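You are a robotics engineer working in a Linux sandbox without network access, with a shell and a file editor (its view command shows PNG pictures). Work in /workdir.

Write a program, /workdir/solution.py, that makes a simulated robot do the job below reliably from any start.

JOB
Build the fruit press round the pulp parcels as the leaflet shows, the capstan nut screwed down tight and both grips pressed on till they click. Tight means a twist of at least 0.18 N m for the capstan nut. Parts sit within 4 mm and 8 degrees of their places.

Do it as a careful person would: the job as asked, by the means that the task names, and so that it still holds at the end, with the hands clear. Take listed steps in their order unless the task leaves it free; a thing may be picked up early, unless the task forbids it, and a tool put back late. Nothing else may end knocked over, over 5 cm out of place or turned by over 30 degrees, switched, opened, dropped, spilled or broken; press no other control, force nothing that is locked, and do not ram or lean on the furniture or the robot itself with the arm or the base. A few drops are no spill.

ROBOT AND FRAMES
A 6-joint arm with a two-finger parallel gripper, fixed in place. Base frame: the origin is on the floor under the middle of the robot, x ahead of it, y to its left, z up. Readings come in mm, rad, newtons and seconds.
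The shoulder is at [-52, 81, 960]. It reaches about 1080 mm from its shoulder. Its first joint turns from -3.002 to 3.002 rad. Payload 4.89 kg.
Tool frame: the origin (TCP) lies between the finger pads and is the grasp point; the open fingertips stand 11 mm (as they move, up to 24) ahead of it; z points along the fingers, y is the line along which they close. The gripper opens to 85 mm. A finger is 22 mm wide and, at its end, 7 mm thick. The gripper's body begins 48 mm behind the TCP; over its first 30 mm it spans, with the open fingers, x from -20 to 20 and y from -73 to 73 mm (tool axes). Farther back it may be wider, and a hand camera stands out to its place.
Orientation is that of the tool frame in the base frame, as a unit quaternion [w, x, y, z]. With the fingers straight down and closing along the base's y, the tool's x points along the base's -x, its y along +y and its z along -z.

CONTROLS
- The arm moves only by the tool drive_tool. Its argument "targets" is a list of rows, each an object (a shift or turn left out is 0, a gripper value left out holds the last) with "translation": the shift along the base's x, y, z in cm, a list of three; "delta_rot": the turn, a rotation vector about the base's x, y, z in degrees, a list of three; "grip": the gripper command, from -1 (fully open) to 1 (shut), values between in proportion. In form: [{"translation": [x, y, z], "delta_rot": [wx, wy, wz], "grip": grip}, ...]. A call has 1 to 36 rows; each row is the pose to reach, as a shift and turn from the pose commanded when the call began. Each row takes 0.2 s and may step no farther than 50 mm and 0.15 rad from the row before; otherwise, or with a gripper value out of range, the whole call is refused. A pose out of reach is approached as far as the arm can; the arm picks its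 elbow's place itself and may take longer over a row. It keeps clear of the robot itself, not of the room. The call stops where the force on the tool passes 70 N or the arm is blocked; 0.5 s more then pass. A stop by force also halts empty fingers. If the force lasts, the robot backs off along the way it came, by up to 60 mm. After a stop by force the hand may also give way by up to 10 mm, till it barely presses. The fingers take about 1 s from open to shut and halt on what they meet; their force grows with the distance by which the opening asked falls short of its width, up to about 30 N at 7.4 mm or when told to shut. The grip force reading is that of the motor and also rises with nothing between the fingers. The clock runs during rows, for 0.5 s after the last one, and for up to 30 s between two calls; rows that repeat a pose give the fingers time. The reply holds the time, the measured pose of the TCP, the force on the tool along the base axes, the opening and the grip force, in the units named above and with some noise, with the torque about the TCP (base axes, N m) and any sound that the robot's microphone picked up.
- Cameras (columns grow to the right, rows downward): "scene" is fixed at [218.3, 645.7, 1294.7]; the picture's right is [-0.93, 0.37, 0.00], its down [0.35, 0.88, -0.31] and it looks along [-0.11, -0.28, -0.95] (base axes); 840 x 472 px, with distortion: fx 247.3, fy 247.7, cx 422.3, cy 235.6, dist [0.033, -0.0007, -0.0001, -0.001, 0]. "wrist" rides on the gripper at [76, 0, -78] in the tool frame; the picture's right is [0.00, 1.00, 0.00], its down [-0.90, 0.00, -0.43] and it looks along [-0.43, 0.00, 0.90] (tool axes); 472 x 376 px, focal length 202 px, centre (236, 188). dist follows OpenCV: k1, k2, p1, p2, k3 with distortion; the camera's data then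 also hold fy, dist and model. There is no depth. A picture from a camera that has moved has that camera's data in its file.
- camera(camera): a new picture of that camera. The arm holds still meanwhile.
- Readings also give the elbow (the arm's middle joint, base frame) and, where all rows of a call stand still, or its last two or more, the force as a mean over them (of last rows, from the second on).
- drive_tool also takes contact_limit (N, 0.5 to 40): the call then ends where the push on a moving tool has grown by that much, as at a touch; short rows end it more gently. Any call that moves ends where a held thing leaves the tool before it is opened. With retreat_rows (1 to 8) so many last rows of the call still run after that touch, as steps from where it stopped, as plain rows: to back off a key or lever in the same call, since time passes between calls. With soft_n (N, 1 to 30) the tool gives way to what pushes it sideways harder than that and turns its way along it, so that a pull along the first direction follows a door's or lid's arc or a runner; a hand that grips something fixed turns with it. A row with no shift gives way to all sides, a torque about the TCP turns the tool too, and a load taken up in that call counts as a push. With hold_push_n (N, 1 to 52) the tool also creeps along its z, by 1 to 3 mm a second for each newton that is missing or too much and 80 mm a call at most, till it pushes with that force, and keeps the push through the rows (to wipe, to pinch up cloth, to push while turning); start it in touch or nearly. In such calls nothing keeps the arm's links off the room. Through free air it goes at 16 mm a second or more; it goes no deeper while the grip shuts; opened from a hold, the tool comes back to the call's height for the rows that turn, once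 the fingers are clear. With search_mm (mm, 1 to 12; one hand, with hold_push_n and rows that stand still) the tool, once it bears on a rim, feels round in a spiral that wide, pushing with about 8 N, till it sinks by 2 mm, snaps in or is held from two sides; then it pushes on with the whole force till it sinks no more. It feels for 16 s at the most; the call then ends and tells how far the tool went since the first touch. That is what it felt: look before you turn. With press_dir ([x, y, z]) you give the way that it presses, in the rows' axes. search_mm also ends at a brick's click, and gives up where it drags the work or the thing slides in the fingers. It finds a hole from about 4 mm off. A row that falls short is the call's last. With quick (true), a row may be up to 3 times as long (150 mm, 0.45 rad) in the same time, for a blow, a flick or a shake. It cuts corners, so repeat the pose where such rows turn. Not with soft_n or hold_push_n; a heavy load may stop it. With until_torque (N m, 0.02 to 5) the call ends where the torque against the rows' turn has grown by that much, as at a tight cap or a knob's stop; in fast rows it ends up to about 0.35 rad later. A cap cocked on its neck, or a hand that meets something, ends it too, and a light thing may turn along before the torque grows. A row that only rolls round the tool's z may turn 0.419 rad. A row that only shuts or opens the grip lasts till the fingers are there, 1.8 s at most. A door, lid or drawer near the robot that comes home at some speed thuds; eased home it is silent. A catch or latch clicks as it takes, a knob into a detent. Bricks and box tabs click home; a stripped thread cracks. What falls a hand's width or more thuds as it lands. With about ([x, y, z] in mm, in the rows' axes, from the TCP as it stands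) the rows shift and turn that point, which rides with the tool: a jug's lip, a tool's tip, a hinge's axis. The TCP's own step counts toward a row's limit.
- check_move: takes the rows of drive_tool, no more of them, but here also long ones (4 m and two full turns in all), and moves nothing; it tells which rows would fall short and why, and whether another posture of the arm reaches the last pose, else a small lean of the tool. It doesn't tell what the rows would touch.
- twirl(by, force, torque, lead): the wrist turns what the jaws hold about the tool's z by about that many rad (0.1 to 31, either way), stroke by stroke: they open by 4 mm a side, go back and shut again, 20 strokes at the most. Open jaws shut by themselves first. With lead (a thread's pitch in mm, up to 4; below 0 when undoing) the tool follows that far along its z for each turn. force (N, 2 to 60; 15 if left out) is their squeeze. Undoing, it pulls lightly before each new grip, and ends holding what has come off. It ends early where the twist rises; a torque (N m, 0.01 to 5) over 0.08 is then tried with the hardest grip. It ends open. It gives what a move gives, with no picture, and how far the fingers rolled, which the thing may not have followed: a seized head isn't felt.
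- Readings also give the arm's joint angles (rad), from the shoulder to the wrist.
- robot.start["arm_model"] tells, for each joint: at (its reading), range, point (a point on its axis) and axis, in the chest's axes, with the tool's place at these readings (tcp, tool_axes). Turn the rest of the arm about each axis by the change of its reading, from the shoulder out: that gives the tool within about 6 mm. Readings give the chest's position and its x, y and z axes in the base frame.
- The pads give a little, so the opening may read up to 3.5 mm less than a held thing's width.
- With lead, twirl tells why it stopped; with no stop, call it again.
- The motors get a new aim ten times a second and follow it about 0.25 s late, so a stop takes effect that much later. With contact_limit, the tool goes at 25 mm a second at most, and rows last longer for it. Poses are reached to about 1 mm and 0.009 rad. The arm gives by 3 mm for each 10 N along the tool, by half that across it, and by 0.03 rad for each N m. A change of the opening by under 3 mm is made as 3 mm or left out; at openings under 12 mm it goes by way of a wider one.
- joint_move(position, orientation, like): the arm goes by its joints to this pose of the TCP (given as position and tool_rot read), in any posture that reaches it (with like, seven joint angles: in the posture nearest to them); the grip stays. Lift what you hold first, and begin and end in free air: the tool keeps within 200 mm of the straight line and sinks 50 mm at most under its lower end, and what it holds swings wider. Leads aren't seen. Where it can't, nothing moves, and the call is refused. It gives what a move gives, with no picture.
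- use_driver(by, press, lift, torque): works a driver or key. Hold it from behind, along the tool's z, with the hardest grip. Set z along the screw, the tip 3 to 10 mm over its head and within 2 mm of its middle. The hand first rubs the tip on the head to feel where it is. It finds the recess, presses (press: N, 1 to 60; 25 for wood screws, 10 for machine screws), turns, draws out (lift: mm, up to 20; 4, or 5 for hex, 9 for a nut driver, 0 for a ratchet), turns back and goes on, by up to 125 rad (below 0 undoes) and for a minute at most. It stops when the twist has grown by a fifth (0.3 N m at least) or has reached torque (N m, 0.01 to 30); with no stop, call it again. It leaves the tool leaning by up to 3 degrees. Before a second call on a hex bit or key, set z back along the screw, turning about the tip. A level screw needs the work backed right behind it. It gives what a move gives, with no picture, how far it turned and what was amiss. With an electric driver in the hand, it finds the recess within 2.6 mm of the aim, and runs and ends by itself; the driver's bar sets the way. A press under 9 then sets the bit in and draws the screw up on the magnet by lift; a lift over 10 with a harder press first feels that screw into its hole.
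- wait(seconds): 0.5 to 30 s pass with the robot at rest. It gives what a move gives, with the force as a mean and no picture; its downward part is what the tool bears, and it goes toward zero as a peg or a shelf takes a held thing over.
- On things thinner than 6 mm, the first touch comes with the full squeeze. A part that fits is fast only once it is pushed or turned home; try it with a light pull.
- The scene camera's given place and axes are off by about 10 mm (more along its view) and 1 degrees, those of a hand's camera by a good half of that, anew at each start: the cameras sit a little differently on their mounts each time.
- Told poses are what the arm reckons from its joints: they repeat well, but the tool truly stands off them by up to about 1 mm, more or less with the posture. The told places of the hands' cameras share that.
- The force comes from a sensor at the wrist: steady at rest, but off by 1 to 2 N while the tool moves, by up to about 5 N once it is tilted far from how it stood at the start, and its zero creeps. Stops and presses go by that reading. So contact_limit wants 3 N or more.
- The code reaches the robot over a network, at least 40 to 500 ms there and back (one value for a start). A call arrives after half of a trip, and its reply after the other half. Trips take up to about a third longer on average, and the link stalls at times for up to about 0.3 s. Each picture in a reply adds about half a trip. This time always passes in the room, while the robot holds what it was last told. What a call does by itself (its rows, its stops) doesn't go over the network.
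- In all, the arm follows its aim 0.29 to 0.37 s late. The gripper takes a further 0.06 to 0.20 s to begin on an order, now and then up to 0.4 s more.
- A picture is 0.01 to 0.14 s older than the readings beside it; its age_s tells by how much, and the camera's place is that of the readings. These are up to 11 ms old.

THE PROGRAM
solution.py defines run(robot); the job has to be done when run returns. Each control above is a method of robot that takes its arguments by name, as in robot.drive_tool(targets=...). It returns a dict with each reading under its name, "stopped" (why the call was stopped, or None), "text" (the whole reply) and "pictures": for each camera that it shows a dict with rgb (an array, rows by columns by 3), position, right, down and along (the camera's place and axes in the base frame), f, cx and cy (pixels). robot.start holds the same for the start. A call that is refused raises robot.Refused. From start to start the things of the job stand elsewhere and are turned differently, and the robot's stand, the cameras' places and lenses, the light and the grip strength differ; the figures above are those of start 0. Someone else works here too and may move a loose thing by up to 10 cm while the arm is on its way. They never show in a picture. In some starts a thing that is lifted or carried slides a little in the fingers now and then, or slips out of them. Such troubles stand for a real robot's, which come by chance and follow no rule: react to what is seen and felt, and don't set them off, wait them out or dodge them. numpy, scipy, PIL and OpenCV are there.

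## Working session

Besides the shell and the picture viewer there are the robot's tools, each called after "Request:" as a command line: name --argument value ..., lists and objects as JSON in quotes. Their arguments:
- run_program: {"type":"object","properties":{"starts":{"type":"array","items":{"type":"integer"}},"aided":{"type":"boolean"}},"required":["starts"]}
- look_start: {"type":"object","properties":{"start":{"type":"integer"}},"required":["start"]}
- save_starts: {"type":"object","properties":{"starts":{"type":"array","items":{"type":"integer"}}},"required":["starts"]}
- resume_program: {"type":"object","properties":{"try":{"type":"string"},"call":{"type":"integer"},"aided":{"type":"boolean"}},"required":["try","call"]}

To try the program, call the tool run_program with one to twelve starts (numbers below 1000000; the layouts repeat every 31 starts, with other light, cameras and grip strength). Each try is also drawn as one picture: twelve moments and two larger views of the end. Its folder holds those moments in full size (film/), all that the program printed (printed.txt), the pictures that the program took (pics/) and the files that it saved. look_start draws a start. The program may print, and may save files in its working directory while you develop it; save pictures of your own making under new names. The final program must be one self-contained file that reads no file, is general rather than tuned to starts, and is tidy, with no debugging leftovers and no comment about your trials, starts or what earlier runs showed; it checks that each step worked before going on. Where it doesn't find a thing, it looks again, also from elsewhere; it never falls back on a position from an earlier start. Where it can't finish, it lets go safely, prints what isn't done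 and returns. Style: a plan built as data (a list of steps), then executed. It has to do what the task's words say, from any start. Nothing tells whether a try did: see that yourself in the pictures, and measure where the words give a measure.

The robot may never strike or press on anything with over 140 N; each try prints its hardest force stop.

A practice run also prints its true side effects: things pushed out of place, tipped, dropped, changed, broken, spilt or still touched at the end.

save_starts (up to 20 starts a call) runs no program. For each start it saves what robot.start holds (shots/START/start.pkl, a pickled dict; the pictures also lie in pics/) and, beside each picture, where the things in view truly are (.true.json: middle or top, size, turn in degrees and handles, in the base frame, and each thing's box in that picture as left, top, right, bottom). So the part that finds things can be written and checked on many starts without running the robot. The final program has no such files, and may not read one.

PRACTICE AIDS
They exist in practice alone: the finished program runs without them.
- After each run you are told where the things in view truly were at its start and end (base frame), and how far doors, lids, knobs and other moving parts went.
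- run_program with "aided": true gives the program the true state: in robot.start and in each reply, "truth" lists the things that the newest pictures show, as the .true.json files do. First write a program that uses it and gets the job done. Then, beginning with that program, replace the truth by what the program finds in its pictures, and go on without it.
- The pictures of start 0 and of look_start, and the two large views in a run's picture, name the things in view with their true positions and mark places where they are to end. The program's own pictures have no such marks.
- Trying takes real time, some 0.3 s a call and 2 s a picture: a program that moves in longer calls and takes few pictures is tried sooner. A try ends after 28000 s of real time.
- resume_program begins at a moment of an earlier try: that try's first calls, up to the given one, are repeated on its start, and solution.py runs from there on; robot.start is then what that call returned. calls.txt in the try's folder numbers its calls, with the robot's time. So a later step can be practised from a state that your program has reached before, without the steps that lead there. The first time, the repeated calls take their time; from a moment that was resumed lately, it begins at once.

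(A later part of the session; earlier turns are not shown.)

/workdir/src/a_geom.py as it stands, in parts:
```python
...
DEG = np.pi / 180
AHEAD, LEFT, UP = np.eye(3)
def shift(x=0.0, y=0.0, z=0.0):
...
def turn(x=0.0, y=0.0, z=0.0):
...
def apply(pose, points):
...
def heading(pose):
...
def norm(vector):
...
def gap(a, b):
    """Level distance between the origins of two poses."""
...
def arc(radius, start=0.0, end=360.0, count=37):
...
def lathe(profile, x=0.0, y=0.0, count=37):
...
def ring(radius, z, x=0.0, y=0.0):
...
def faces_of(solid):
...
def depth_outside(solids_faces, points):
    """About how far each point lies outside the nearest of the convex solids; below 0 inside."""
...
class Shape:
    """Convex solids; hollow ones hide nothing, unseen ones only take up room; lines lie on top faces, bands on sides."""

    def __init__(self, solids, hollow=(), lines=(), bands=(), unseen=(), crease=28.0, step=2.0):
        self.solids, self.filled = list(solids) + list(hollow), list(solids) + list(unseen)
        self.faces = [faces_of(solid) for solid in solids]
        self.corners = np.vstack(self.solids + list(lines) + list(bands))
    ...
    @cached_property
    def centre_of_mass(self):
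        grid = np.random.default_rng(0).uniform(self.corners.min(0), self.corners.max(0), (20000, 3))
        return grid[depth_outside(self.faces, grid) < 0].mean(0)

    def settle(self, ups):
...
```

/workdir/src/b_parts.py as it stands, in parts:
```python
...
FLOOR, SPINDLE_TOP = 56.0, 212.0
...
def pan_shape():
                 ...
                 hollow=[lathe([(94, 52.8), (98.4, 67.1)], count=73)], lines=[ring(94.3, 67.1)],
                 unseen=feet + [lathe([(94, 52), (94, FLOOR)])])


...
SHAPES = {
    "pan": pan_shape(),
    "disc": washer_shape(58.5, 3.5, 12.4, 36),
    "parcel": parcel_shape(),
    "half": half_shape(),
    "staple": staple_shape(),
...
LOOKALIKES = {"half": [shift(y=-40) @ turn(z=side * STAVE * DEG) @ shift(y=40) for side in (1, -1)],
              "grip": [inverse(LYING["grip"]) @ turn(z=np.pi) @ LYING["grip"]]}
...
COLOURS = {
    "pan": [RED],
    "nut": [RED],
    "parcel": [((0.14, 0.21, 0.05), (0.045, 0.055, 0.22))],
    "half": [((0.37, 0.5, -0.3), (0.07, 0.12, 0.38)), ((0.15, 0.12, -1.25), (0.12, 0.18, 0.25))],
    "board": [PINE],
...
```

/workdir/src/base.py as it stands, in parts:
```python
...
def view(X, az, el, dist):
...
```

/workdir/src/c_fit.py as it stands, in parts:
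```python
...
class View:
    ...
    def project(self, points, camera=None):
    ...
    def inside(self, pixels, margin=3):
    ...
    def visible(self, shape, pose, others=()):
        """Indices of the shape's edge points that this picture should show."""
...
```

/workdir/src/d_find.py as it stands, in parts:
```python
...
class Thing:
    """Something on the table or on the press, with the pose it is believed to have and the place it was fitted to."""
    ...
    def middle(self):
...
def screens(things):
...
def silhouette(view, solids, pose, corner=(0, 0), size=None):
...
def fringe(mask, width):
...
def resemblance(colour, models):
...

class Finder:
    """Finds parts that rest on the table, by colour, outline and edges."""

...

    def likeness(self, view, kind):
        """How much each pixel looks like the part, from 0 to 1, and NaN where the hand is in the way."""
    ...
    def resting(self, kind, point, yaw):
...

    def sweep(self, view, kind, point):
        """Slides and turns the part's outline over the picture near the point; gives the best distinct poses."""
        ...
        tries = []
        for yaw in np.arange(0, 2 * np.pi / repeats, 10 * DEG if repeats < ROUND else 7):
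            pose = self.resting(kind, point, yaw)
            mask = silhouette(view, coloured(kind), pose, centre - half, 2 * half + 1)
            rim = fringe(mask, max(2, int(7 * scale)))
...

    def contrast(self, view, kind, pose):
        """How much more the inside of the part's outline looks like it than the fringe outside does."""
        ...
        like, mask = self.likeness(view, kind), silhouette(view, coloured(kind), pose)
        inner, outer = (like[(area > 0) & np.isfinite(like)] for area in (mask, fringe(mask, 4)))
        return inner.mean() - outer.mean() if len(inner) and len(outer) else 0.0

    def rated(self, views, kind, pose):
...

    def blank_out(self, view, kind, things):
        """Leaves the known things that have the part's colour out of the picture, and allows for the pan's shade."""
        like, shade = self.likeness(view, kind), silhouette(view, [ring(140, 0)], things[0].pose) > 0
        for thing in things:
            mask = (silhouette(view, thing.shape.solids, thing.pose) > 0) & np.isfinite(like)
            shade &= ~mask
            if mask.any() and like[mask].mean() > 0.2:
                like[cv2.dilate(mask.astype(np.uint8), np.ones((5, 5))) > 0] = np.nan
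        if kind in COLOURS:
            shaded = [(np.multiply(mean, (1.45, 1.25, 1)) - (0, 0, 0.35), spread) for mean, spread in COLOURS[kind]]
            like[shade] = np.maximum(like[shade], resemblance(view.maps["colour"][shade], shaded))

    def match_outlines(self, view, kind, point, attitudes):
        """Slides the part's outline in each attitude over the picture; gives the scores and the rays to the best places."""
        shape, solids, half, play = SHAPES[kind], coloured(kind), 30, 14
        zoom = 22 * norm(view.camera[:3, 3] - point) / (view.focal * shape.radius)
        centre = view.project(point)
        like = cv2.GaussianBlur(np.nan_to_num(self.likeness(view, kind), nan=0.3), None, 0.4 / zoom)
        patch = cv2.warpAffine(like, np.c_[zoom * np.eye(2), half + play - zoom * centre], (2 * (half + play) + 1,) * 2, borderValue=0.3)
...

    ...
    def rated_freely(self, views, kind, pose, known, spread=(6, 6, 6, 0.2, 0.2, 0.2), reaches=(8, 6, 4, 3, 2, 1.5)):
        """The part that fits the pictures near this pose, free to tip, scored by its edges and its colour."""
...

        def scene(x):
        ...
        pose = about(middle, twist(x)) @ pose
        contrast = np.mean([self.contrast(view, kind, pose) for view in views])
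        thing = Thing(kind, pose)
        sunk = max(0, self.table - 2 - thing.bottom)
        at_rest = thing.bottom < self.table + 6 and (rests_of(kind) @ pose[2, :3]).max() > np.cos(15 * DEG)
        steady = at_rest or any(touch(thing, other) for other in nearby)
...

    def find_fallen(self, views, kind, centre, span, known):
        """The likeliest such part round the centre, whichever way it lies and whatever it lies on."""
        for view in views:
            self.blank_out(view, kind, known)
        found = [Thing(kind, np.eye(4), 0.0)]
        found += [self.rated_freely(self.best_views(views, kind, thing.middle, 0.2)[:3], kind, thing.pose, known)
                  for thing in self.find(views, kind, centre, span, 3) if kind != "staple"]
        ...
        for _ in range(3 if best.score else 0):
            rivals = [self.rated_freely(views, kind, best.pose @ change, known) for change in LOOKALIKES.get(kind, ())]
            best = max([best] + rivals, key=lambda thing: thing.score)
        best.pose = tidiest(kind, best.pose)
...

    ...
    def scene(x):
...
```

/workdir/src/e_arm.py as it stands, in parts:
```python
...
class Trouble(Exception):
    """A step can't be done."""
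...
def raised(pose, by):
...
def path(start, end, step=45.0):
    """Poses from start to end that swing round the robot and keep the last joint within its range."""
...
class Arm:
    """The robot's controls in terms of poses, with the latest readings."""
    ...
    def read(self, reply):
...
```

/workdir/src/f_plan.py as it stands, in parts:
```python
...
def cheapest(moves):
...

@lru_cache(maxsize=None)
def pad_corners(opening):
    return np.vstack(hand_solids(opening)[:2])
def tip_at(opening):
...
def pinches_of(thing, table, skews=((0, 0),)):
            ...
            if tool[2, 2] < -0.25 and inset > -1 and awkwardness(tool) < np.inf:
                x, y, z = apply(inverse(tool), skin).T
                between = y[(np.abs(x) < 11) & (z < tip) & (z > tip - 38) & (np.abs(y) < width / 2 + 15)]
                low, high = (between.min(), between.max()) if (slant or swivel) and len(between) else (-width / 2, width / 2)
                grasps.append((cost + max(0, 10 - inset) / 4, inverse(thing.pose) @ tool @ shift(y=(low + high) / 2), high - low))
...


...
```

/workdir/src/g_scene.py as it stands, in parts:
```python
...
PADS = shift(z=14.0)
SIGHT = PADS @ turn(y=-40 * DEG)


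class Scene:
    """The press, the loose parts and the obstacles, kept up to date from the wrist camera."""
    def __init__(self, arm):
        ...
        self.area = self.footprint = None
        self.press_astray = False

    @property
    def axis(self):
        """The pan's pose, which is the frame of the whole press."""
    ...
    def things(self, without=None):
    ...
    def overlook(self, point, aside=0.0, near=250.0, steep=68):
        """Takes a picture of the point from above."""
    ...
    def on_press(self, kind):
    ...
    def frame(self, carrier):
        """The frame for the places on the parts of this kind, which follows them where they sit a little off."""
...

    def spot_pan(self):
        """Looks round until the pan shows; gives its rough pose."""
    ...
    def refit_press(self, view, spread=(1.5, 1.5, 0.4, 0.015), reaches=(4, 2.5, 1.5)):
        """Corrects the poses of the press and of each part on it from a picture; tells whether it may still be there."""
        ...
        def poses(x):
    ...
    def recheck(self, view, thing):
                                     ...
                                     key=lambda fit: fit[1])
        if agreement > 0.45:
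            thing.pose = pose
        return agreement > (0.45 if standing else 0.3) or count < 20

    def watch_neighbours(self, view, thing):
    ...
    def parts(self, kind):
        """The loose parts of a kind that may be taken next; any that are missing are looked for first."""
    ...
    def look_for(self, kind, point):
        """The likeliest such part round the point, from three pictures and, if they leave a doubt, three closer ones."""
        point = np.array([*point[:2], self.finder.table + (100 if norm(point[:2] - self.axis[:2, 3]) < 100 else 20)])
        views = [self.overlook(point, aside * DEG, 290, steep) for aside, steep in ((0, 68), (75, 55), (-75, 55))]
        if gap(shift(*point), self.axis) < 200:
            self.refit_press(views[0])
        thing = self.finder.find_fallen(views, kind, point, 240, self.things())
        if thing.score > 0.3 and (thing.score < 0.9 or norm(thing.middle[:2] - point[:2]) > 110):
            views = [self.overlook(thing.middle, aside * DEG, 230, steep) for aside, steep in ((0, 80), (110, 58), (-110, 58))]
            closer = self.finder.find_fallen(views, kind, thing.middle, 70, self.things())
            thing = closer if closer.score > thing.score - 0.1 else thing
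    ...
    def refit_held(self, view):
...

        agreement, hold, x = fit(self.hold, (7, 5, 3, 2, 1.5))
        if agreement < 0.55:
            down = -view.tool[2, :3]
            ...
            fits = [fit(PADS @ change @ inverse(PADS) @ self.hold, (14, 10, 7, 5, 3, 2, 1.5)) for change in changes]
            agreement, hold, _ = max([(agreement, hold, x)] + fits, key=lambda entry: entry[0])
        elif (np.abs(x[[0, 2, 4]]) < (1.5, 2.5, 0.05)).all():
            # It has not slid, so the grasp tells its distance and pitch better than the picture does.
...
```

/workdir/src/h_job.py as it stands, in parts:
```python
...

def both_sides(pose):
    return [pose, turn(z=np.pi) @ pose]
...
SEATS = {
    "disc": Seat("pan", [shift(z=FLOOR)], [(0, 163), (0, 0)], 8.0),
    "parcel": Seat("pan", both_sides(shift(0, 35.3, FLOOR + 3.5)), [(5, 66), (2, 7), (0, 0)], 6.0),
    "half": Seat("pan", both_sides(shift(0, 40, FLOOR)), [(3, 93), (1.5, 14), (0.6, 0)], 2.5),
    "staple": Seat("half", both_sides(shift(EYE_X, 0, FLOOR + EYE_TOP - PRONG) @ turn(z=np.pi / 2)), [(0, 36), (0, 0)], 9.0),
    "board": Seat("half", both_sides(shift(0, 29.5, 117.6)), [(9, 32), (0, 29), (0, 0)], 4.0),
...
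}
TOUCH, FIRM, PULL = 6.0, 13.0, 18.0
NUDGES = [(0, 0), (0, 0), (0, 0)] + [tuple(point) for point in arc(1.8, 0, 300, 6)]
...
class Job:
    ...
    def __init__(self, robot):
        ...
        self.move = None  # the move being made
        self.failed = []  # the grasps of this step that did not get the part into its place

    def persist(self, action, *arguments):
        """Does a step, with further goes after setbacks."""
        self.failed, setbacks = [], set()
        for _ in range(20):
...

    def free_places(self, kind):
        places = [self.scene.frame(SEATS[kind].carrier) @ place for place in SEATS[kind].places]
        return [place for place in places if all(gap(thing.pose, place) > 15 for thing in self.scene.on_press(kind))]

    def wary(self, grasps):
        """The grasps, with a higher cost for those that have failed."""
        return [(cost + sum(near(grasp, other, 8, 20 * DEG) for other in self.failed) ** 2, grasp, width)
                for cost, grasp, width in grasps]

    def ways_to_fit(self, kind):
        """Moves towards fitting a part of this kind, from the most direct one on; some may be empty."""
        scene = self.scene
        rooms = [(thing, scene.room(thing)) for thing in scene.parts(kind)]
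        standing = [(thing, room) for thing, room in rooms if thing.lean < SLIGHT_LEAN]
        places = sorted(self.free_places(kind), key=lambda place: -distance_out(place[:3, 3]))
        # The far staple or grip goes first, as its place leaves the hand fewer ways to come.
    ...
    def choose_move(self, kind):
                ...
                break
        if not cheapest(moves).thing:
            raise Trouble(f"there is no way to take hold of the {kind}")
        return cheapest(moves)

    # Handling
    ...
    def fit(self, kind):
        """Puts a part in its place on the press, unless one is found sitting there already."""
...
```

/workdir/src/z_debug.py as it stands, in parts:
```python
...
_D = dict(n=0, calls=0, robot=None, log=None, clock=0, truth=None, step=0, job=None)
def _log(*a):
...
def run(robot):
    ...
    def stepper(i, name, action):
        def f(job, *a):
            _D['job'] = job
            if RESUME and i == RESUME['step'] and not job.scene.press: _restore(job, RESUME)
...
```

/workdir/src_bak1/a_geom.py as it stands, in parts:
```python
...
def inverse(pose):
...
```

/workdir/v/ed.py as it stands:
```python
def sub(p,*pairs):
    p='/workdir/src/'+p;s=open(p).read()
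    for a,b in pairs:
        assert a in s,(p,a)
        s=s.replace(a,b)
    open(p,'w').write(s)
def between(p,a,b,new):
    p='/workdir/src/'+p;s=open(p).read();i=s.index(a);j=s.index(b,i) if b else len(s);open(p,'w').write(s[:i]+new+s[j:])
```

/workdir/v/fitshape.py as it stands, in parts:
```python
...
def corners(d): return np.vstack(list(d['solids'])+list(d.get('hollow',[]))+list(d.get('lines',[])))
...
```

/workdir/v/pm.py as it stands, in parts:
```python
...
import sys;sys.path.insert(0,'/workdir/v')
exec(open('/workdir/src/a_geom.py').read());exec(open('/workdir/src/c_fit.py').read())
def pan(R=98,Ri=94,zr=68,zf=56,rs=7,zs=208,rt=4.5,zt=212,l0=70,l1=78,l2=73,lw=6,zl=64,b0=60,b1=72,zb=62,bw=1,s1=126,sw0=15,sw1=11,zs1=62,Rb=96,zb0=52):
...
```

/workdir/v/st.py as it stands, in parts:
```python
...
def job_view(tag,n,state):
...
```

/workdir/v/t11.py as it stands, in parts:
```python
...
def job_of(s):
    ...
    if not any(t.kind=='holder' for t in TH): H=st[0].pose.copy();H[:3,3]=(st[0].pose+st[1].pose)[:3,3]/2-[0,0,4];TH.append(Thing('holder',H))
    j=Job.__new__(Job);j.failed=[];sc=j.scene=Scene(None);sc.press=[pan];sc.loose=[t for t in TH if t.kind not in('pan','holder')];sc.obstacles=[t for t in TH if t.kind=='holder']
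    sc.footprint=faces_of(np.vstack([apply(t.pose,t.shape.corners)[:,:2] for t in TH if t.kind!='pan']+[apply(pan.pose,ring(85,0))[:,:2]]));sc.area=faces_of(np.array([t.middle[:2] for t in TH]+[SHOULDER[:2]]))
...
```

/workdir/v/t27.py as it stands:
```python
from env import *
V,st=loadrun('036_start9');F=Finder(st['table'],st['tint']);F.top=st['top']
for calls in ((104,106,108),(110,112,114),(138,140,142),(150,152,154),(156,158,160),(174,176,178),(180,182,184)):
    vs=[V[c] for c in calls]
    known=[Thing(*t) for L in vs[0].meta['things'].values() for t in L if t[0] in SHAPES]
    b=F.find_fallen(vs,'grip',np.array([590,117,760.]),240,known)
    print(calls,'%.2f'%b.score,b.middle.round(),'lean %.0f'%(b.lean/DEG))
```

View /workdir/v/t.png

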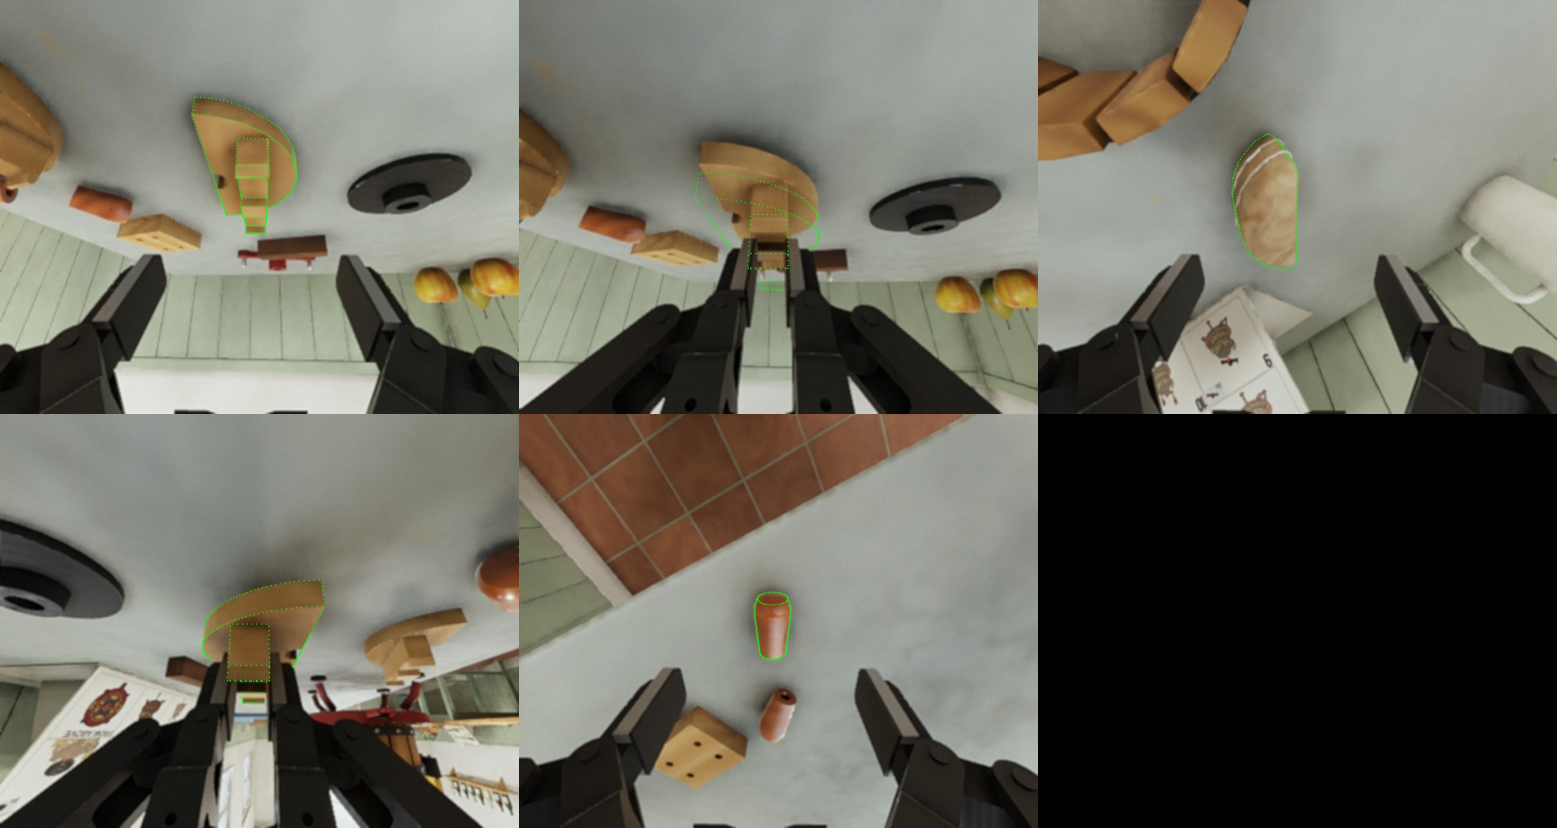

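```bash
cd /workdir/v; export OMP_NUM_THREADS=1; cat > /tmp/e.py <<'E'
import sys; sys.path.insert(0,'/workdir/v')
from ed import *
sub('a_geom.py',
('''    def centre_of_mass(self):
        grid = np.random.default_rng(0).uniform(self.corners.min(0), self.corners.max(0), (20000, 3))
        return grid[depth_outside(self.faces, grid) < 0].mean(0)
''','''    def core(self):
        """Points spread through the inside."""
        grid = np.random.default_rng(0).uniform(self.corners.min(0), self.corners.max(0), (20000, 3))
        return grid[depth_outside(self.faces, grid) < 0]

    @cached_property
    def centre_of_mass(self):
        return self.core.mean(0)
'''))
between('d_find.py','    def blank_out(','    def match_outlines(','''    def blank_out(self, view, kind, things):
        """Leaves the known things that have the part's colour out of the picture, and allows for the pan's shade."""
        like, shade = self.likeness(view, kind), silhouette(view, [ring(140, 0)], things[0].pose) > 0
        blank = np.zeros(like.shape, np.uint8)
        for thing in things:
            mask = (silhouette(view, thing.shape.solids, thing.pose) > 0) & np.isfinite(like)
            shade &= ~mask
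            if thing.kind == "pan" or thing.bottom > self.table + FLOOR - 5:
                blank[mask] = same_colour(thing.kind, kind)
            elif mask.any():
                blank[mask] |= thing.kind == "leaflet" or like[mask].mean() > 0.2
        if kind in COLOURS:
            shaded = [(np.multiply(mean, (1.45, 1.25, 1)) - (0, 0, 0.35), spread) for mean, spread in COLOURS[kind]]
            like[shade] = np.maximum(like[shade], resemblance(view.maps["colour"][shade], shaded))
        view.maps["dimmed", kind] = like / (1 + blank)
        like[cv2.dilate(blank, np.ones((5, 5))) > 0] = np.nan

''')
sub('d_find.py',
('''class Finder:
''','''def same_colour(one, other):
    return one in COLOURS and other in COLOURS and resemblance(np.array(COLOURS[one])[:, 0], COLOURS[other]).max() > 0.3


class Finder:
'''),
('''        inner, outer = (like[(area > 0) & np.isfinite(like)] for area in (mask, fringe(mask, 4)))
        return inner.mean() - outer.mean() if len(inner) and len(outer) else 0.0
''','''        inner, outer = view.maps.get(("dimmed", kind), like)[mask > 0], like[fringe(mask, 4) > 0]
        return np.subtract(*(np.nansum(some) / (np.isfinite(some).sum() + 1) for some in (inner, outer)))
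'''),
('''        contrast = np.mean([self.contrast(view, kind, pose) for view in views])
        thing = Thing(kind, pose)
        sunk = max(0, self.table - 2 - thing.bottom)
''','''        contrast = np.average([self.contrast(view, kind, pose) for view in views],
                              weights=[1 + len(view.visible(shape, pose, screens(nearby))) for view in views])
        thing = Thing(kind, pose)
        buried = sum((depth_outside(other.shape.faces, apply(inverse(other.pose) @ pose, shape.core[:300])) < 0).mean()
                     for other in nearby)
        sunk = max(0, self.table - 2 - thing.bottom) + 50 * max(0, buried - 0.2)
'''),
('''    def find_fallen(self, views, kind, centre, span, known):
''','''    def find_fallen(self, views, kind, centre, span, known, guesses=()):
'''),
('''        found = [Thing(kind, np.eye(4), 0.0)]
''','''        found = [Thing(kind, np.eye(4), 0.0)] + [self.rated_freely(views, kind, pose, known) for pose in guesses]
'''))
# seats move to the scene
s=open('/workdir/src/h_job.py').read()
a=s.index('def both_sides');b=s.index('TOUCH, FIRM')
seats=s[a:b]
sub('h_job.py',(seats,''),
('''    def free_places(self, kind):
        places = [self.scene.frame(SEATS[kind].carrier) @ place for place in SEATS[kind].places]
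        return [place for place in places if all(gap(thing.pose, place) > 15 for thing in self.scene.on_press(kind))]

''',''),('self.free_places','scene.free_places'),
('''        if not cheapest(moves).thing:
            raise Trouble(f"there is no way to take hold of the {kind}")
''','''        if not cheapest(moves).thing:
            self.part, self.dead_ends = self.scene.parts(kind)[0], self.dead_ends + 1
            raise (Setback if self.dead_ends < 4 else Trouble)(f"there is no way to take hold of the {kind}")
'''),
('''        self.failed = []  # the grasps of this step that did not get the part into its place
''','''        self.failed = []  # the grasps of this step that did not get the part into its place
        self.dead_ends = 0  # how often in this step no grasp was found, so that the part had to be measured anew
'''),
('self.failed, setbacks = [], set()','self.failed, self.dead_ends, setbacks = [], 0, set()'))
sub('g_scene.py',
('''SIGHT = PADS @ turn(y=-40 * DEG)
''','''SIGHT = PADS @ turn(y=-40 * DEG)


'''+seats.rstrip()+'\n'),
('''        self.press_astray = False

    @property''','''        self.press_astray, self.searches = False, 0

    @property'''),
('''    def spot_pan(self):''','''    def free_places(self, kind):
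        carrier, places, _, _ = SEATS[kind]
        places = [self.frame(carrier) @ place for place in places if self.on_press(carrier)]
        return [place for place in places if all(gap(thing.pose, place) > 15 for thing in self.on_press(kind))]

    def near_places(self, kind):
        """Poses at and round the free places for a part, where it may have stuck."""
        changes = [shift(x, y) for x, y in [(0, 0), *arc(9, 0, 270, 4)]] + [turn(z=yaw * DEG) for yaw in (12, -12)]
        return [self.axis @ raised(change, up) @ inverse(self.axis) @ place
                for place in self.free_places(kind) for change in changes for up in (0, 8)]

    def spot_pan(self):'''),
('''        if agreement > 0.45:
            thing.pose = pose
        return agreement > (0.45 if standing else 0.3) or count < 20
''','''        seen = agreement > (0.35 if self.finder.contrast(view, thing.kind, pose) > 0.6 else 0.45)
        if seen:
            thing.pose = pose
        return seen or (agreement > 0.3 and not standing) or count < 20
'''),
('''        point = np.array([*point[:2], self.finder.table + (100 if norm(point[:2] - self.axis[:2, 3]) < 100 else 20)])
        views = [self.overlook(point, aside * DEG, 290, steep) for aside, steep in ((0, 68), (75, 55), (-75, 55))]
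        if gap(shift(*point), self.axis) < 200:
            self.refit_press(views[0])
        thing = self.finder.find_fallen(views, kind, point, 240, self.things())
''','''        off_axis, turned = norm(point[:2] - self.axis[:2, 3]), (0, 25, -25)[self.searches % 3]
        point, self.searches = np.array([*point[:2], self.finder.table + (100 if off_axis < 100 else 20)]), self.searches + 1
        views = [self.overlook(point, (aside + turned) * DEG, 290, steep) for aside, steep in ((0, 68), (75, 55), (-75, 55))]
        if off_axis < 200:
            self.refit_press(views[0])
        thing = self.finder.find_fallen(views, kind, point, 240, self.things(), self.near_places(kind) if off_axis < 100 else ())
'''),
('closer = self.finder.find_fallen(views, kind, thing.middle, 70, self.things())','closer = self.finder.find_fallen(views, kind, thing.middle, 70, self.things(), [thing.pose])'),
('''            agreement, hold, _ = max([(agreement, hold, x)] + fits, key=lambda entry: entry[0])
''','''            agreement, hold, _ = max([(agreement, hold, x)] + fits, key=lambda entry: entry[0] - 0.1 * in_pads(entry[1]))
'''),
('''        agreement, hold, x = fit(self.hold, (7, 5, 3, 2, 1.5))
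''','''        def in_pads(hold):
            """How much deeper the part would reach into a pad than the pad gives."""
            return np.abs(between_pads(apply(hold, self.held.shape.skin), view.opening) / (view.opening / 2 + 2)).max(initial=1)

        agreement, hold, x = fit(self.hold, (7, 5, 3, 2, 1.5))
'''),
('''            return np.abs(between_pads(apply(hold, self.held.shape.skin), view.opening) / (view.opening / 2 + 2)).max(initial=1)
''','''            across = between_pads(apply(hold, self.held.shape.skin), view.opening, 7)
            return (np.abs(across) - view.opening / 2 - 2).max(initial=0)
'''))
sub('f_plan.py',
('''                x, y, z = apply(inverse(tool), skin).T
                between = y[(np.abs(x) < 11) & (z < tip) & (z > tip - 38) & (np.abs(y) < width / 2 + 15)]
''','''                between = between_pads(apply(inverse(tool), skin), width, 15)
'''),
('''@lru_cache(maxsize=None)
def grasps_of''','''def between_pads(points, opening, margin):
    """The y of those points in the tool frame that lie between the pads, or within the margin behind their faces."""
    (x, y, z), tip = points.T, tip_at(round(opening, 1))
    return y[(np.abs(x) < 11) & (z < tip) & (z > tip - 38) & (np.abs(y) < opening / 2 + margin)]


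@lru_cache(maxsize=None)
def grasps_of'''))
E
python3 /tmp/e.py; sed -i 's/j.failed=\[\];/j.failed=[];j.dead_ends=9;/' t11.py st.py t21.py t25.py t22.py t23.py; cat > t29.py <<'E'
from st import *
print({a:[b for b in COLOURS if same_colour(b,a) and b in SEATS or b=='pan' and same_colour(b,a)] for a in SEATS})
for tag,state,calls,pt in (('037_start127',3,[121,123,125],None),):
    V,st=loadrun(tag,calls);j=job_view(tag,calls[0],state);s=j.scene;F=s.finder;vs=list(V.values());k='parcel'
    for g in (s.near_places(k),()):
        for v in vs: v.maps={}
        t0=time.time();t=F.find_fallen(vs,k,s.axis[:3,3]+100*UP,240,s.things(),g);print('%.2f'%t.score,t.middle.round(1),t.lean/DEG,time.time()-t0)
E
python3 t29.py; python3 t27.py; grep -n "half\|fallen\|DROP" ../runs/030_start16/log.txt | tail -30 | cut -c1-200; ls ../runs | grep 030
```

```text
{'disc': [], 'parcel': ['parcel'], 'half': ['half', 'board', 'block', 'plate', 'grip'], 'staple': ['half', 'board', 'staple', 'grip'], 'board': ['parcel', 'half', 'board'], 'block': ['half', 'block', 'grip'], 'plate': ['half', 'plate'], 'nut': ['pan', 'nut'], 'grip': ['half', 'board', 'grip']}
0.99 [ 712.8 -504.6  826.3] 0.0 1.4479246139526367
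1.04 [ 712.8 -504.9  826. ] 0.0 3.3340606689453125
(104, 106, 108) 0.65 [588. 119. 755.] lean 0
(110, 112, 114) 0.64 [590. 116. 751.] lean 0
(138, 140, 142) 0.84 [592. 116. 751.] lean 0
(150, 152, 154) 0.36 [442. 194. 854.] lean 28
(156, 158, 160) 0.57 [592. 117. 751.] lean 0
(174, 176, 178) 0.60 [591. 117. 751.] lean 0
(180, 182, 184) 0.74 [592. 116. 751.] lean 0
2:[36 58s] pan [715.1 149.7 739.2] [ -0.   -0.  -90.1] mount [-0.5 -1.2 -7.5] [-0.3  0.2 -0.2] stock grip 1.24 plate 1.23 block 1.22 block 1.20 board 1.16 grip 1.13 parcel 1.11 disc 1.10 board 1.10 ha
12:[45 84s] DROP disc row 5/20 bottom 25 from axis 210
19:[55 101s] fallen disc score 1.10 lean 0 bottom 0.0 at [604. 326. 757.] up [0. 0. 1.] cpu 0
54:[90 166s] fallen parcel score 1.07 lean 0 bottom 0.0 at [804. 296. 768.] up [ 0. -0.  1.] cpu 0
93:[126 234s] ===== 4 first basket half real 208 cpu 23
94:[126 234s] move half lean 0 cost 3.6 tilt 38 cam low w 10 back [0. 0. 0.] -> press tilt 38 lean 0 at [530. 612. 783.] r 772 cpu 0.5
95:[128 240s] recheck half True [-0.1  0.1 -1.1] [0.  0.  0.1] ag 0.79 at [530. 612. 782.]
100:[133 247s] held half True [-0.4 -0.3  0. ] [-1.6  0.1 -0.6] ag 0.78 n 840 fits 2 op 10.5 Fz -2.6
101:[134 254s] DROP half row 27/28 bottom 182 from axis 68
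106:[137 258s] ===== 4 first basket half real 229 cpu 24
109:[144 271s] fallen half score 0.49 lean 129 bottom 50.8 at [768. 149. 872.] up [-0.4  0.7 -0.6] cpu 16
110:[150 302s] fallen half score 0.00 lean 0 bottom 0.0 at [  0.  -3. 782.] up [0. 0. 1.] cpu 3
112:[172 350s] fallen half score 0.36 lean 63 bottom 34.9 at [779. 184. 860.] up [0.7 0.6 0.5] cpu 14
113:[178 380s] fallen half score 0.43 lean 14 bottom 52.4 at [782. 120. 844.] up [ 0.2 -0.1  1. ] cpu 5
114:[184 398s] fallen half score 0.00 lean 0 bottom 0.0 at [  0.  -3. 782.] up [0. 0. 1.] cpu 3
116:[190 413s] fallen half score 0.79 lean 7 bottom 55.6 at [775. 139. 842.] up [ 0.1 -0.1  1. ] cpu 16
117:[196 445s] fallen half score 0.00 lean 0 bottom 0.0 at [  0.  -3. 782.] up [0. 0. 1.] cpu 3
118:[196 445s] seek half -> None
119:[196 445s] move half lean 7 cost 4.0 tilt 35 cam high w 10 back [0. 0. 0.] -> press tilt 38 lean 0 at [775. 139. 842.] r 728 cpu 0.2
120:[198 450s] recheck half True [ 0.6 -5.   0.6] [-3.3 -1.4 -2. ] ag 0.58 at [773. 139. 843.]
125:[203 458s] held half True [ 0.4 -0.   0.2] [ 2.3  0.3 -0.1] ag 0.77 n 489 fits 2 op 10.5 Fz -2.4
126:[204 460s] DROP half row 10/11 bottom 181 from axis 67
131:[207 464s] ===== 4 first basket half real 432 cpu 87
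134:[214 478s] fallen half score 0.44 lean 148 bottom 83.5 at [752. 146. 883.] up [ 0.1  0.5 -0.8] cpu 12
135:[220 506s] fallen half score 0.00 lean 0 bottom 0.0 at [  0.  -3. 782.] up [0. 0. 1.] cpu 3
136:[242 557s] fallen half score 0.00 lean 0 bottom 0.0 at [  0.  -3. 782.] up [0. 0. 1.] cpu 2
138:[248 572s] fallen half score 0.87 lean 171 bottom 58.1 at [763. 145. 844.] up [-0.1 -0.1 -1. ] cpu 14
139:[254 602s] fallen half score 0.00 lean 0 bottom 0.0 at [  0.  -3. 782.] up [0. 0. 1.] cpu 3
140:[254 602s] seek half -> None
141:[254 602s] !!!!! Trouble there is no way to take hold of the half
030_start16
030_start22
030_start3
030_start9
```

```bash
cd /workdir/v; export OMP_NUM_THREADS=1; cat > /tmp/e.py <<'E'
import sys; sys.path.insert(0,'/workdir/v')
from ed import *
sub('a_geom.py',('self.faces = [faces_of(solid) for solid in solids]','self.faces = [faces_of(solid) for solid in self.filled]'),
('hollow ones hide nothing, unseen ones only take up room;','hollow ones hide nothing, unseen ones show no edges;'))
sub('b_parts.py',('lathe([(94, 52), (94, FLOOR)])','lathe([(94, 53), (95, FLOOR - 0.5)])'))
E
python3 /tmp/e.py; python3 t27.py; cat > t29.py <<'E'
from st import *
ims=[]
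for tag,state,calls,k in (('030_start16',4,[140,142,144],'half'),('030_start16',4,[210,212,214],'half'),('030_start16',4,[186,188,190],'half')):
    V,st=loadrun(tag,calls);j=job_view(tag,calls[0],state);s=j.scene;F=s.finder;vs=list(V.values())
    t0=time.time();t=F.find_fallen(vs,k,s.axis[:3,3]+100*UP,240,s.things(),s.near_places(k));print('%.2f'%t.score,t.middle.round(1),t.lean/DEG,time.time()-t0)
    ims+=[ov(v,k,t.pose,c=v.project(s.axis[:3,3]+100*UP),w=170,h=130,s=3,others=screens(s.press)) for v in vs]
u.sheet(ims,3,'/workdir/v/t.png')
E
python3 t29.py
```

```text
(104, 106, 108) 0.90 [590. 116. 751.] lean 0
(110, 112, 114) 1.10 [590. 115. 751.] lean 0
(138, 140, 142) 1.01 [592. 116. 751.] lean 0
(150, 152, 154) 0.36 [442. 194. 854.] lean 28
(156, 158, 160) 0.95 [592. 117. 751.] lean 0
(174, 176, 178) 0.94 [591. 116. 751.] lean 0
(180, 182, 184) 0.96 [592. 116. 751.] lean 0
0.47 [742.1 157.6 801.1] 92.92831865967095 25.2990665435791
0.49 [732.6 136.9 811.3] 82.91364397982792 23.038436889648438
0.45 [740.2 152.  804.5] 96.3232082585994 19.344170808792114
```

View /workdir/v/t.png

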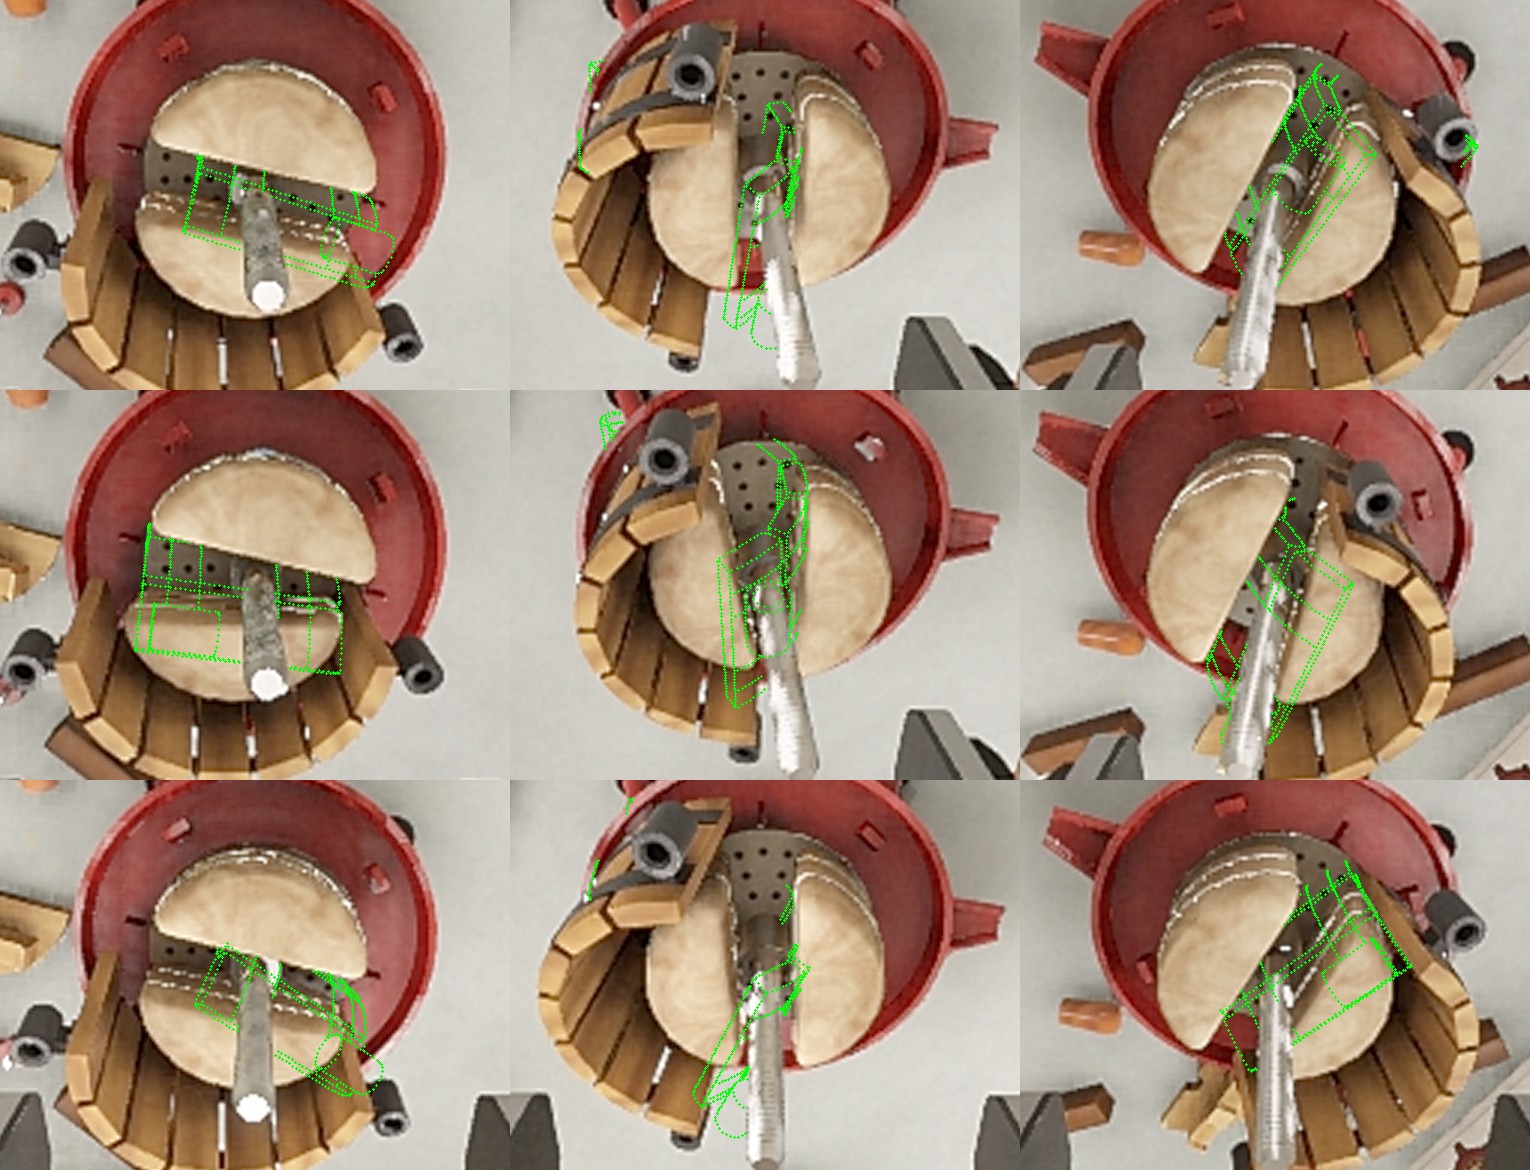

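```bash
cd /workdir/v; export OMP_NUM_THREADS=1; cat > /tmp/e.py <<'E'
import sys; sys.path.insert(0,'/workdir/v')
from ed import *
sub('d_find.py',('def sweep(self, view, kind, point):','def sweep(self, view, kind, point, height=0.0):'),
('            pose = self.resting(kind, point, yaw)\n','            pose = raised(self.resting(kind, point, yaw), height)\n'))
E
python3 /tmp/e.py; cat > t30.py <<'E'
from st import *
ims=[]
for tag,state,calls,k in (('030_start16',4,[140,142,144],'half'),('030_start16',4,[210,212,214],'half'),('030_start16',4,[186,188,190],'half')):
    V,st=loadrun(tag,calls);j=job_view(tag,calls[0],state);s=j.scene;F=s.finder;vs=list(V.values())
    for v in vs: F.blank_out(v,k,s.things())
    for p in s.free_places(k):
      for v in vs:
        for g in F.sweep(v,k,apply(p,SHAPES[k].middle),p[2,3]+4-F.table):
            t=F.rated_freely(vs,k,g,s.things());t2=F.rated_freely(vs,k,g,s.things(),(8,8,6,.12,.12,.12),(14,11,8,6,4,3,2,1.5))
            print(Thing(k,g).middle.round(),round(heading(g)/DEG),'%.2f'%t.score,t.middle.round(),round(t.lean/DEG),'| %.2f'%t2.score,t2.middle.round(),round(t2.lean/DEG),round(heading(t2.pose)/DEG))
    print()
    ims+=[u.crop(dict(rgb=np.dstack([np.nan_to_num(F.likeness(v,k),nan=.3)*255]*3).astype('u1')),v.project(s.axis[:3,3]+100*UP),170,150,2) for v in vs]
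u.sheet(ims,3,'/workdir/v/t.png')
E
python3 t30.py
```

```text
[783. 142. 842.] -90 0.87 [774. 140. 842.] 10 | 0.96 [773. 139. 843.] 11 -94
[768. 113. 842.] -130 0.48 [766. 109. 841.] 1 | 0.49 [764. 107. 841.] 2 -136
[777. 127. 842.] -120 0.63 [772. 124. 842.] 7 | 0.74 [769. 124. 845.] 11 -119
[780. 148. 842.] -90 0.92 [773. 139. 843.] 11 | 0.95 [773. 139. 843.] 11 -94
[739. 107. 842.] 180 0.41 [741. 108. 844.] 4 | 0.43 [743. 107. 842.] 6 -172
[775. 174. 842.] -50 0.46 [772. 174. 834.] 2 | 0.51 [770. 173. 836.] 3 -47
[725. 106. 842.] 170 0.43 [726. 106. 842.] 2 | 0.45 [728. 106. 843.] 3 169
[714. 110. 842.] 150 0.00 [714. 111. 840.] 6 | 0.00 [717. 109. 839.] 9 150

[772. 145. 842.] -80 0.82 [764. 144. 844.] 7 | 0.94 [763. 144. 844.] 9 -79
[769. 133. 842.] -120 0.00 [770. 137. 839.] 4 | 0.43 [769. 136. 839.] 3 -114
[768. 148. 842.] -80 0.94 [763. 144. 844.] 9 | 0.94 [763. 144. 844.] 9 -79
[754. 109. 842.] -150 0.46 [751. 105. 840.] 4 | 0.46 [750. 104. 840.] 4 -154
[725. 101. 842.] 170 0.40 [730. 102. 841.] 4 | 0.42 [732. 102. 840.] 4 177

[785. 140. 842.] -90 0.94 [773. 139. 843.] 11 | 0.98 [773. 139. 843.] 11 -94
[774. 118. 842.] -130 0.45 [774. 121. 835.] 0 | 0.44 [776. 119. 830.] 7 -130
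[781. 130. 842.] -110 0.49 [776. 124. 839.] 5 | 0.58 [773. 123. 842.] 6 -116
[781. 146. 842.] -90 0.98 [773. 139. 843.] 11 | 0.98 [773. 139. 843.] 11 -94
[716. 103. 842.] 160 0.00 [718. 106. 840.] 8 | 0.00 [720. 101. 840.] 8 156
[706. 110. 842.] 140 0.31 [709. 113. 837.] 6 | 0.26 [712. 113. 829.] 9 141
```

View /workdir/v/t.png

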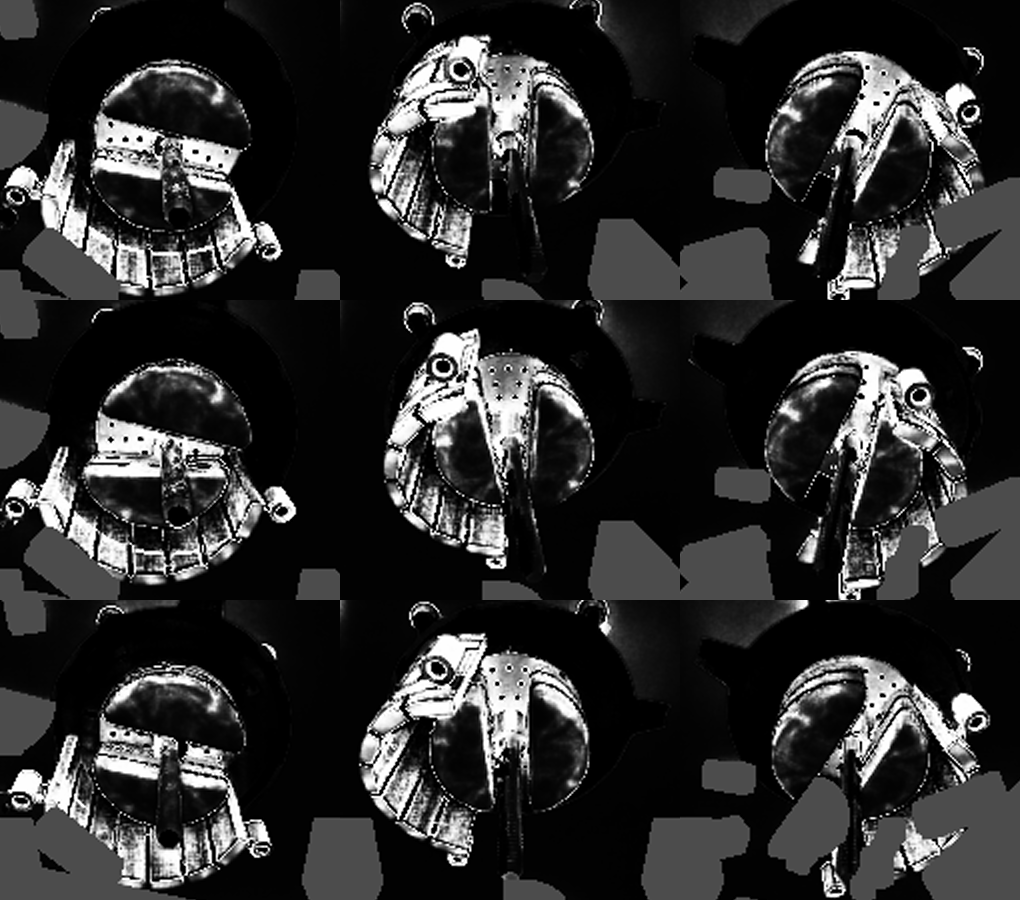

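```bash
cd /workdir/v; export OMP_NUM_THREADS=1; cat > /tmp/e.py <<'E'
import sys; sys.path.insert(0,'/workdir/v')
from ed import *
sub('d_find.py',('known, guesses=()):','known, places=()):'),
('''        found = [Thing(kind, np.eye(4), 0.0)] + [self.rated_freely(views, kind, pose, known) for pose in guesses]
''','''        found = [Thing(kind, np.eye(4), 0.0)]
        for place in places:
            middle, height = apply(place, SHAPES[kind].middle), place[2, 3] + 4 - self.table
            swept = [pose for view in views for pose in self.sweep(view, kind, middle, height)]
            found += [self.rated_freely(views, kind, pose, known) for pose in [place, raised(place, 8)] + swept]
'''),
('''        """The likeliest such part round the centre, whichever way it lies and whatever it lies on."""''',
'''        """The likeliest such part round the centre or near the places, whichever way it lies and whatever it lies on."""'''),
('''            rivals = [self.rated_freely(views, kind, best.pose @ change, known) for change in LOOKALIKES.get(kind, ())]
''','''            rivals = [self.rated_freely(views, kind, best.pose @ change, known) for change in [np.eye(4), *LOOKALIKES.get(kind, ())]]
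'''))
between('g_scene.py','    def near_places(','    def spot_pan(','')
sub('g_scene.py',('self.near_places(kind)','self.free_places(kind)'))
E
python3 /tmp/e.py; sed -i 's/near_places/free_places/' t29.py; python3 t29.py
cat > ../src/x10.py <<'E'


# practice only: lets the held part go near the press
_follow = Arm.follow
_DROP = dict(rng=None, count={}, plan=None, held=None)
def _dropping(arm, poses, opening=None, **options):
    job = _D['job']; held = job.scene.held if job else None
    if _DROP['rng'] is None and job and job.scene.press: _DROP['rng'] = np.random.default_rng(int(abs(job.arm.mount_error[0, 3]) * 1e4))
    if held is not None and len(poses) > 4 and not options and opening is None and _DROP['held'] is not job.move and sys._getframe(2).f_code.co_name == 'go' and sys._getframe(3).f_code.co_name == 'lower_into':
        rng, n = _DROP['rng'], _DROP['count'].get(_D['stepname'], 0); _DROP['held'] = job.move
        if n == 0 and rng.random() < .4:
            _DROP['count'][_D['stepname']] = n + 1; r = rng.uniform(70, 150)
            k = min([i + 1 for i, p in enumerate(poses) if gap(p @ job.scene.hold, job.scene.axis) < r] + [len(poses)])
            _follow(arm, poses[:k])
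            if not arm.dropped:
                _log('DROP', held.kind, 'row %d/%d' % (k, len(poses)), 'bottom %.0f' % (apply(arm.tool @ job.scene.hold, held.shape.hull)[:, 2].min() - job.scene.finder.table), 'from axis %.0f' % gap(arm.tool @ job.scene.hold, job.scene.axis))
                _follow(arm, [arm.aim] * 2, min(85, arm.opening + 25)); arm.dropped, arm.stopped = True, 'test drop'
            return False
    return _follow(arm, poses, opening, **options)
Arm.follow = _dropping
E
cd ..; sed -i "s/            _D\['job'\] = job$/            _D['job'] = job; _D['stepname'] = name/" src/z_debug.py; grep -c stepname src/z_debug.py; grep -n "def gap" -A3 src/a_geom.py; EXTRA=src/x10.py ./build.sh; cd v; (timeout 300 python3 t9.py 3,8 > /tmp/d1.txt 2>&1 &); timeout 300 python3 t9.py 17,20 > /tmp/d2.txt 2>&1; sleep 15; cat /tmp/d1.txt /tmp/d2.txt | cut -c1-70 | tr -s ' ' | paste - - -
```

```text
0.95 [772.9 139.4 843. ] 10.944180240579847 24.154114723205566
0.94 [763.  144.2 844.1] 8.815330138852502 20.684999465942383
0.98 [772.9 139.2 843.3] 10.994844384613131 7.144029140472412
1
76:def gap(a, b):
77-    """Level distance between the origins of two poses."""
78-    return norm(a[:2, 3] - b[:2, 3])
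79-
3 staple 1.09 [ 0. 0. -0.] tilt 93/90 low 0.0 4s	3 nut 1.00 [ 1. 0. -1.] tilt 0/0 low 0.0 1s	3 half 1.22 [ 0. 0. -0.] tilt 90/90 low 0.0 9s
3 board 1.11 [ 0. 1. -1.] tilt 0/0 low 0.0 1s	3 parcel 0.99 [0. 0. 0.] tilt 89/90 low 0.0 4s	3 plate 1.23 [ 0. -0. -1.] tilt 0/0 low 0.0 1s
3 disc 1.11 [ 0. 0. -1.] tilt 0/0 low 0.0 1s	3 grip 0.96 [ 0. 1. -1.] tilt 86/85 low 0.0 1s	3 block 1.31 [ 0. -0. -1.] tilt 6/175 low 0.0 0s
3 staple 1.08 [ 1. -0. -1.] tilt 92/90 low 0.0 4s	8 staple 0.95 [ 0. -1. 1.] tilt 93/90 low 0.0 4s	8 nut 0.85 [2. 0. 2.] tilt 88/90 low 0.0 8s
8 half 1.04 [3. 0. 2.] tilt 90/90 low 0.0 8s	8 board 1.05 [1. 0. 1.] tilt 13/13 low 0.0 1s	8 parcel 1.00 [ 1. -0. 0.] tilt 0/0 low 0.0 1s
8 disc 0.98 [2. 0. 0.] tilt 0/0 low 0.0 1s	8 grip 0.92 [-78. 39. 0.] tilt 86/85 low 0.0 4s	8 block 1.16 [ 28. 64. -89.] tilt 0/74 low 0.0 0s
8 staple 1.16 [-19. 99. -24.] tilt 93/0 low 0.0 4s	17 staple 1.15 [ 1. -0. -0.] tilt 90/90 low 0.0 4s	17 nut 1.05 [-0. 0. -0.] tilt 0/0 low 0.0 1s
17 half 1.03 [ 0. -0. 0.] tilt 0/0 low 0.0 4s	17 board 1.07 [-1. 0. 0.] tilt 0/0 low 0.0 1s	17 parcel 0.98 [-0. 1. 2.] tilt 88/89 low 0.0 4s
17 disc 0.85 [ 1. 0. -0.] tilt 16/16 low 0.0 4s	17 grip 1.00 [ 1. 2. -0.] tilt 86/85 low 0.0 1s	17 block 1.00 [ 1. -1. -1.] tilt 25/156 low 0.0 0s
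17 staple 0.83 [-64. 32. -74.] tilt 179/73 low 0.0 9s	20 staple 1.13 [ 1. -1. 1.] tilt 95/90 low 0.0 4s	20 nut 0.95 [ 1. -1. -1.] tilt 0/0 low 0.0 1s
20 half 1.08 [ 1. -1. -0.] tilt 90/90 low 0.0 9s	20 board 1.02 [ 0. -2. -0.] tilt 90/90 low 0.0 4s	20 plate 1.12 [ 1. -2. -1.] tilt 179/180 low 0.0 2s
20 disc 0.87 [ 1. -1. -1.] tilt 0/0 low 0.0 3s	20 grip 1.02 [ 4. -1. -1.] tilt 86/85 low 0.0 1s	20 block 1.21 [ 1. -1. -1.] tilt 0/90 low 0.0 0s
20 staple 1.06 [ 0. -1. -0.] tilt 92/90 low 0.0 3s		
```

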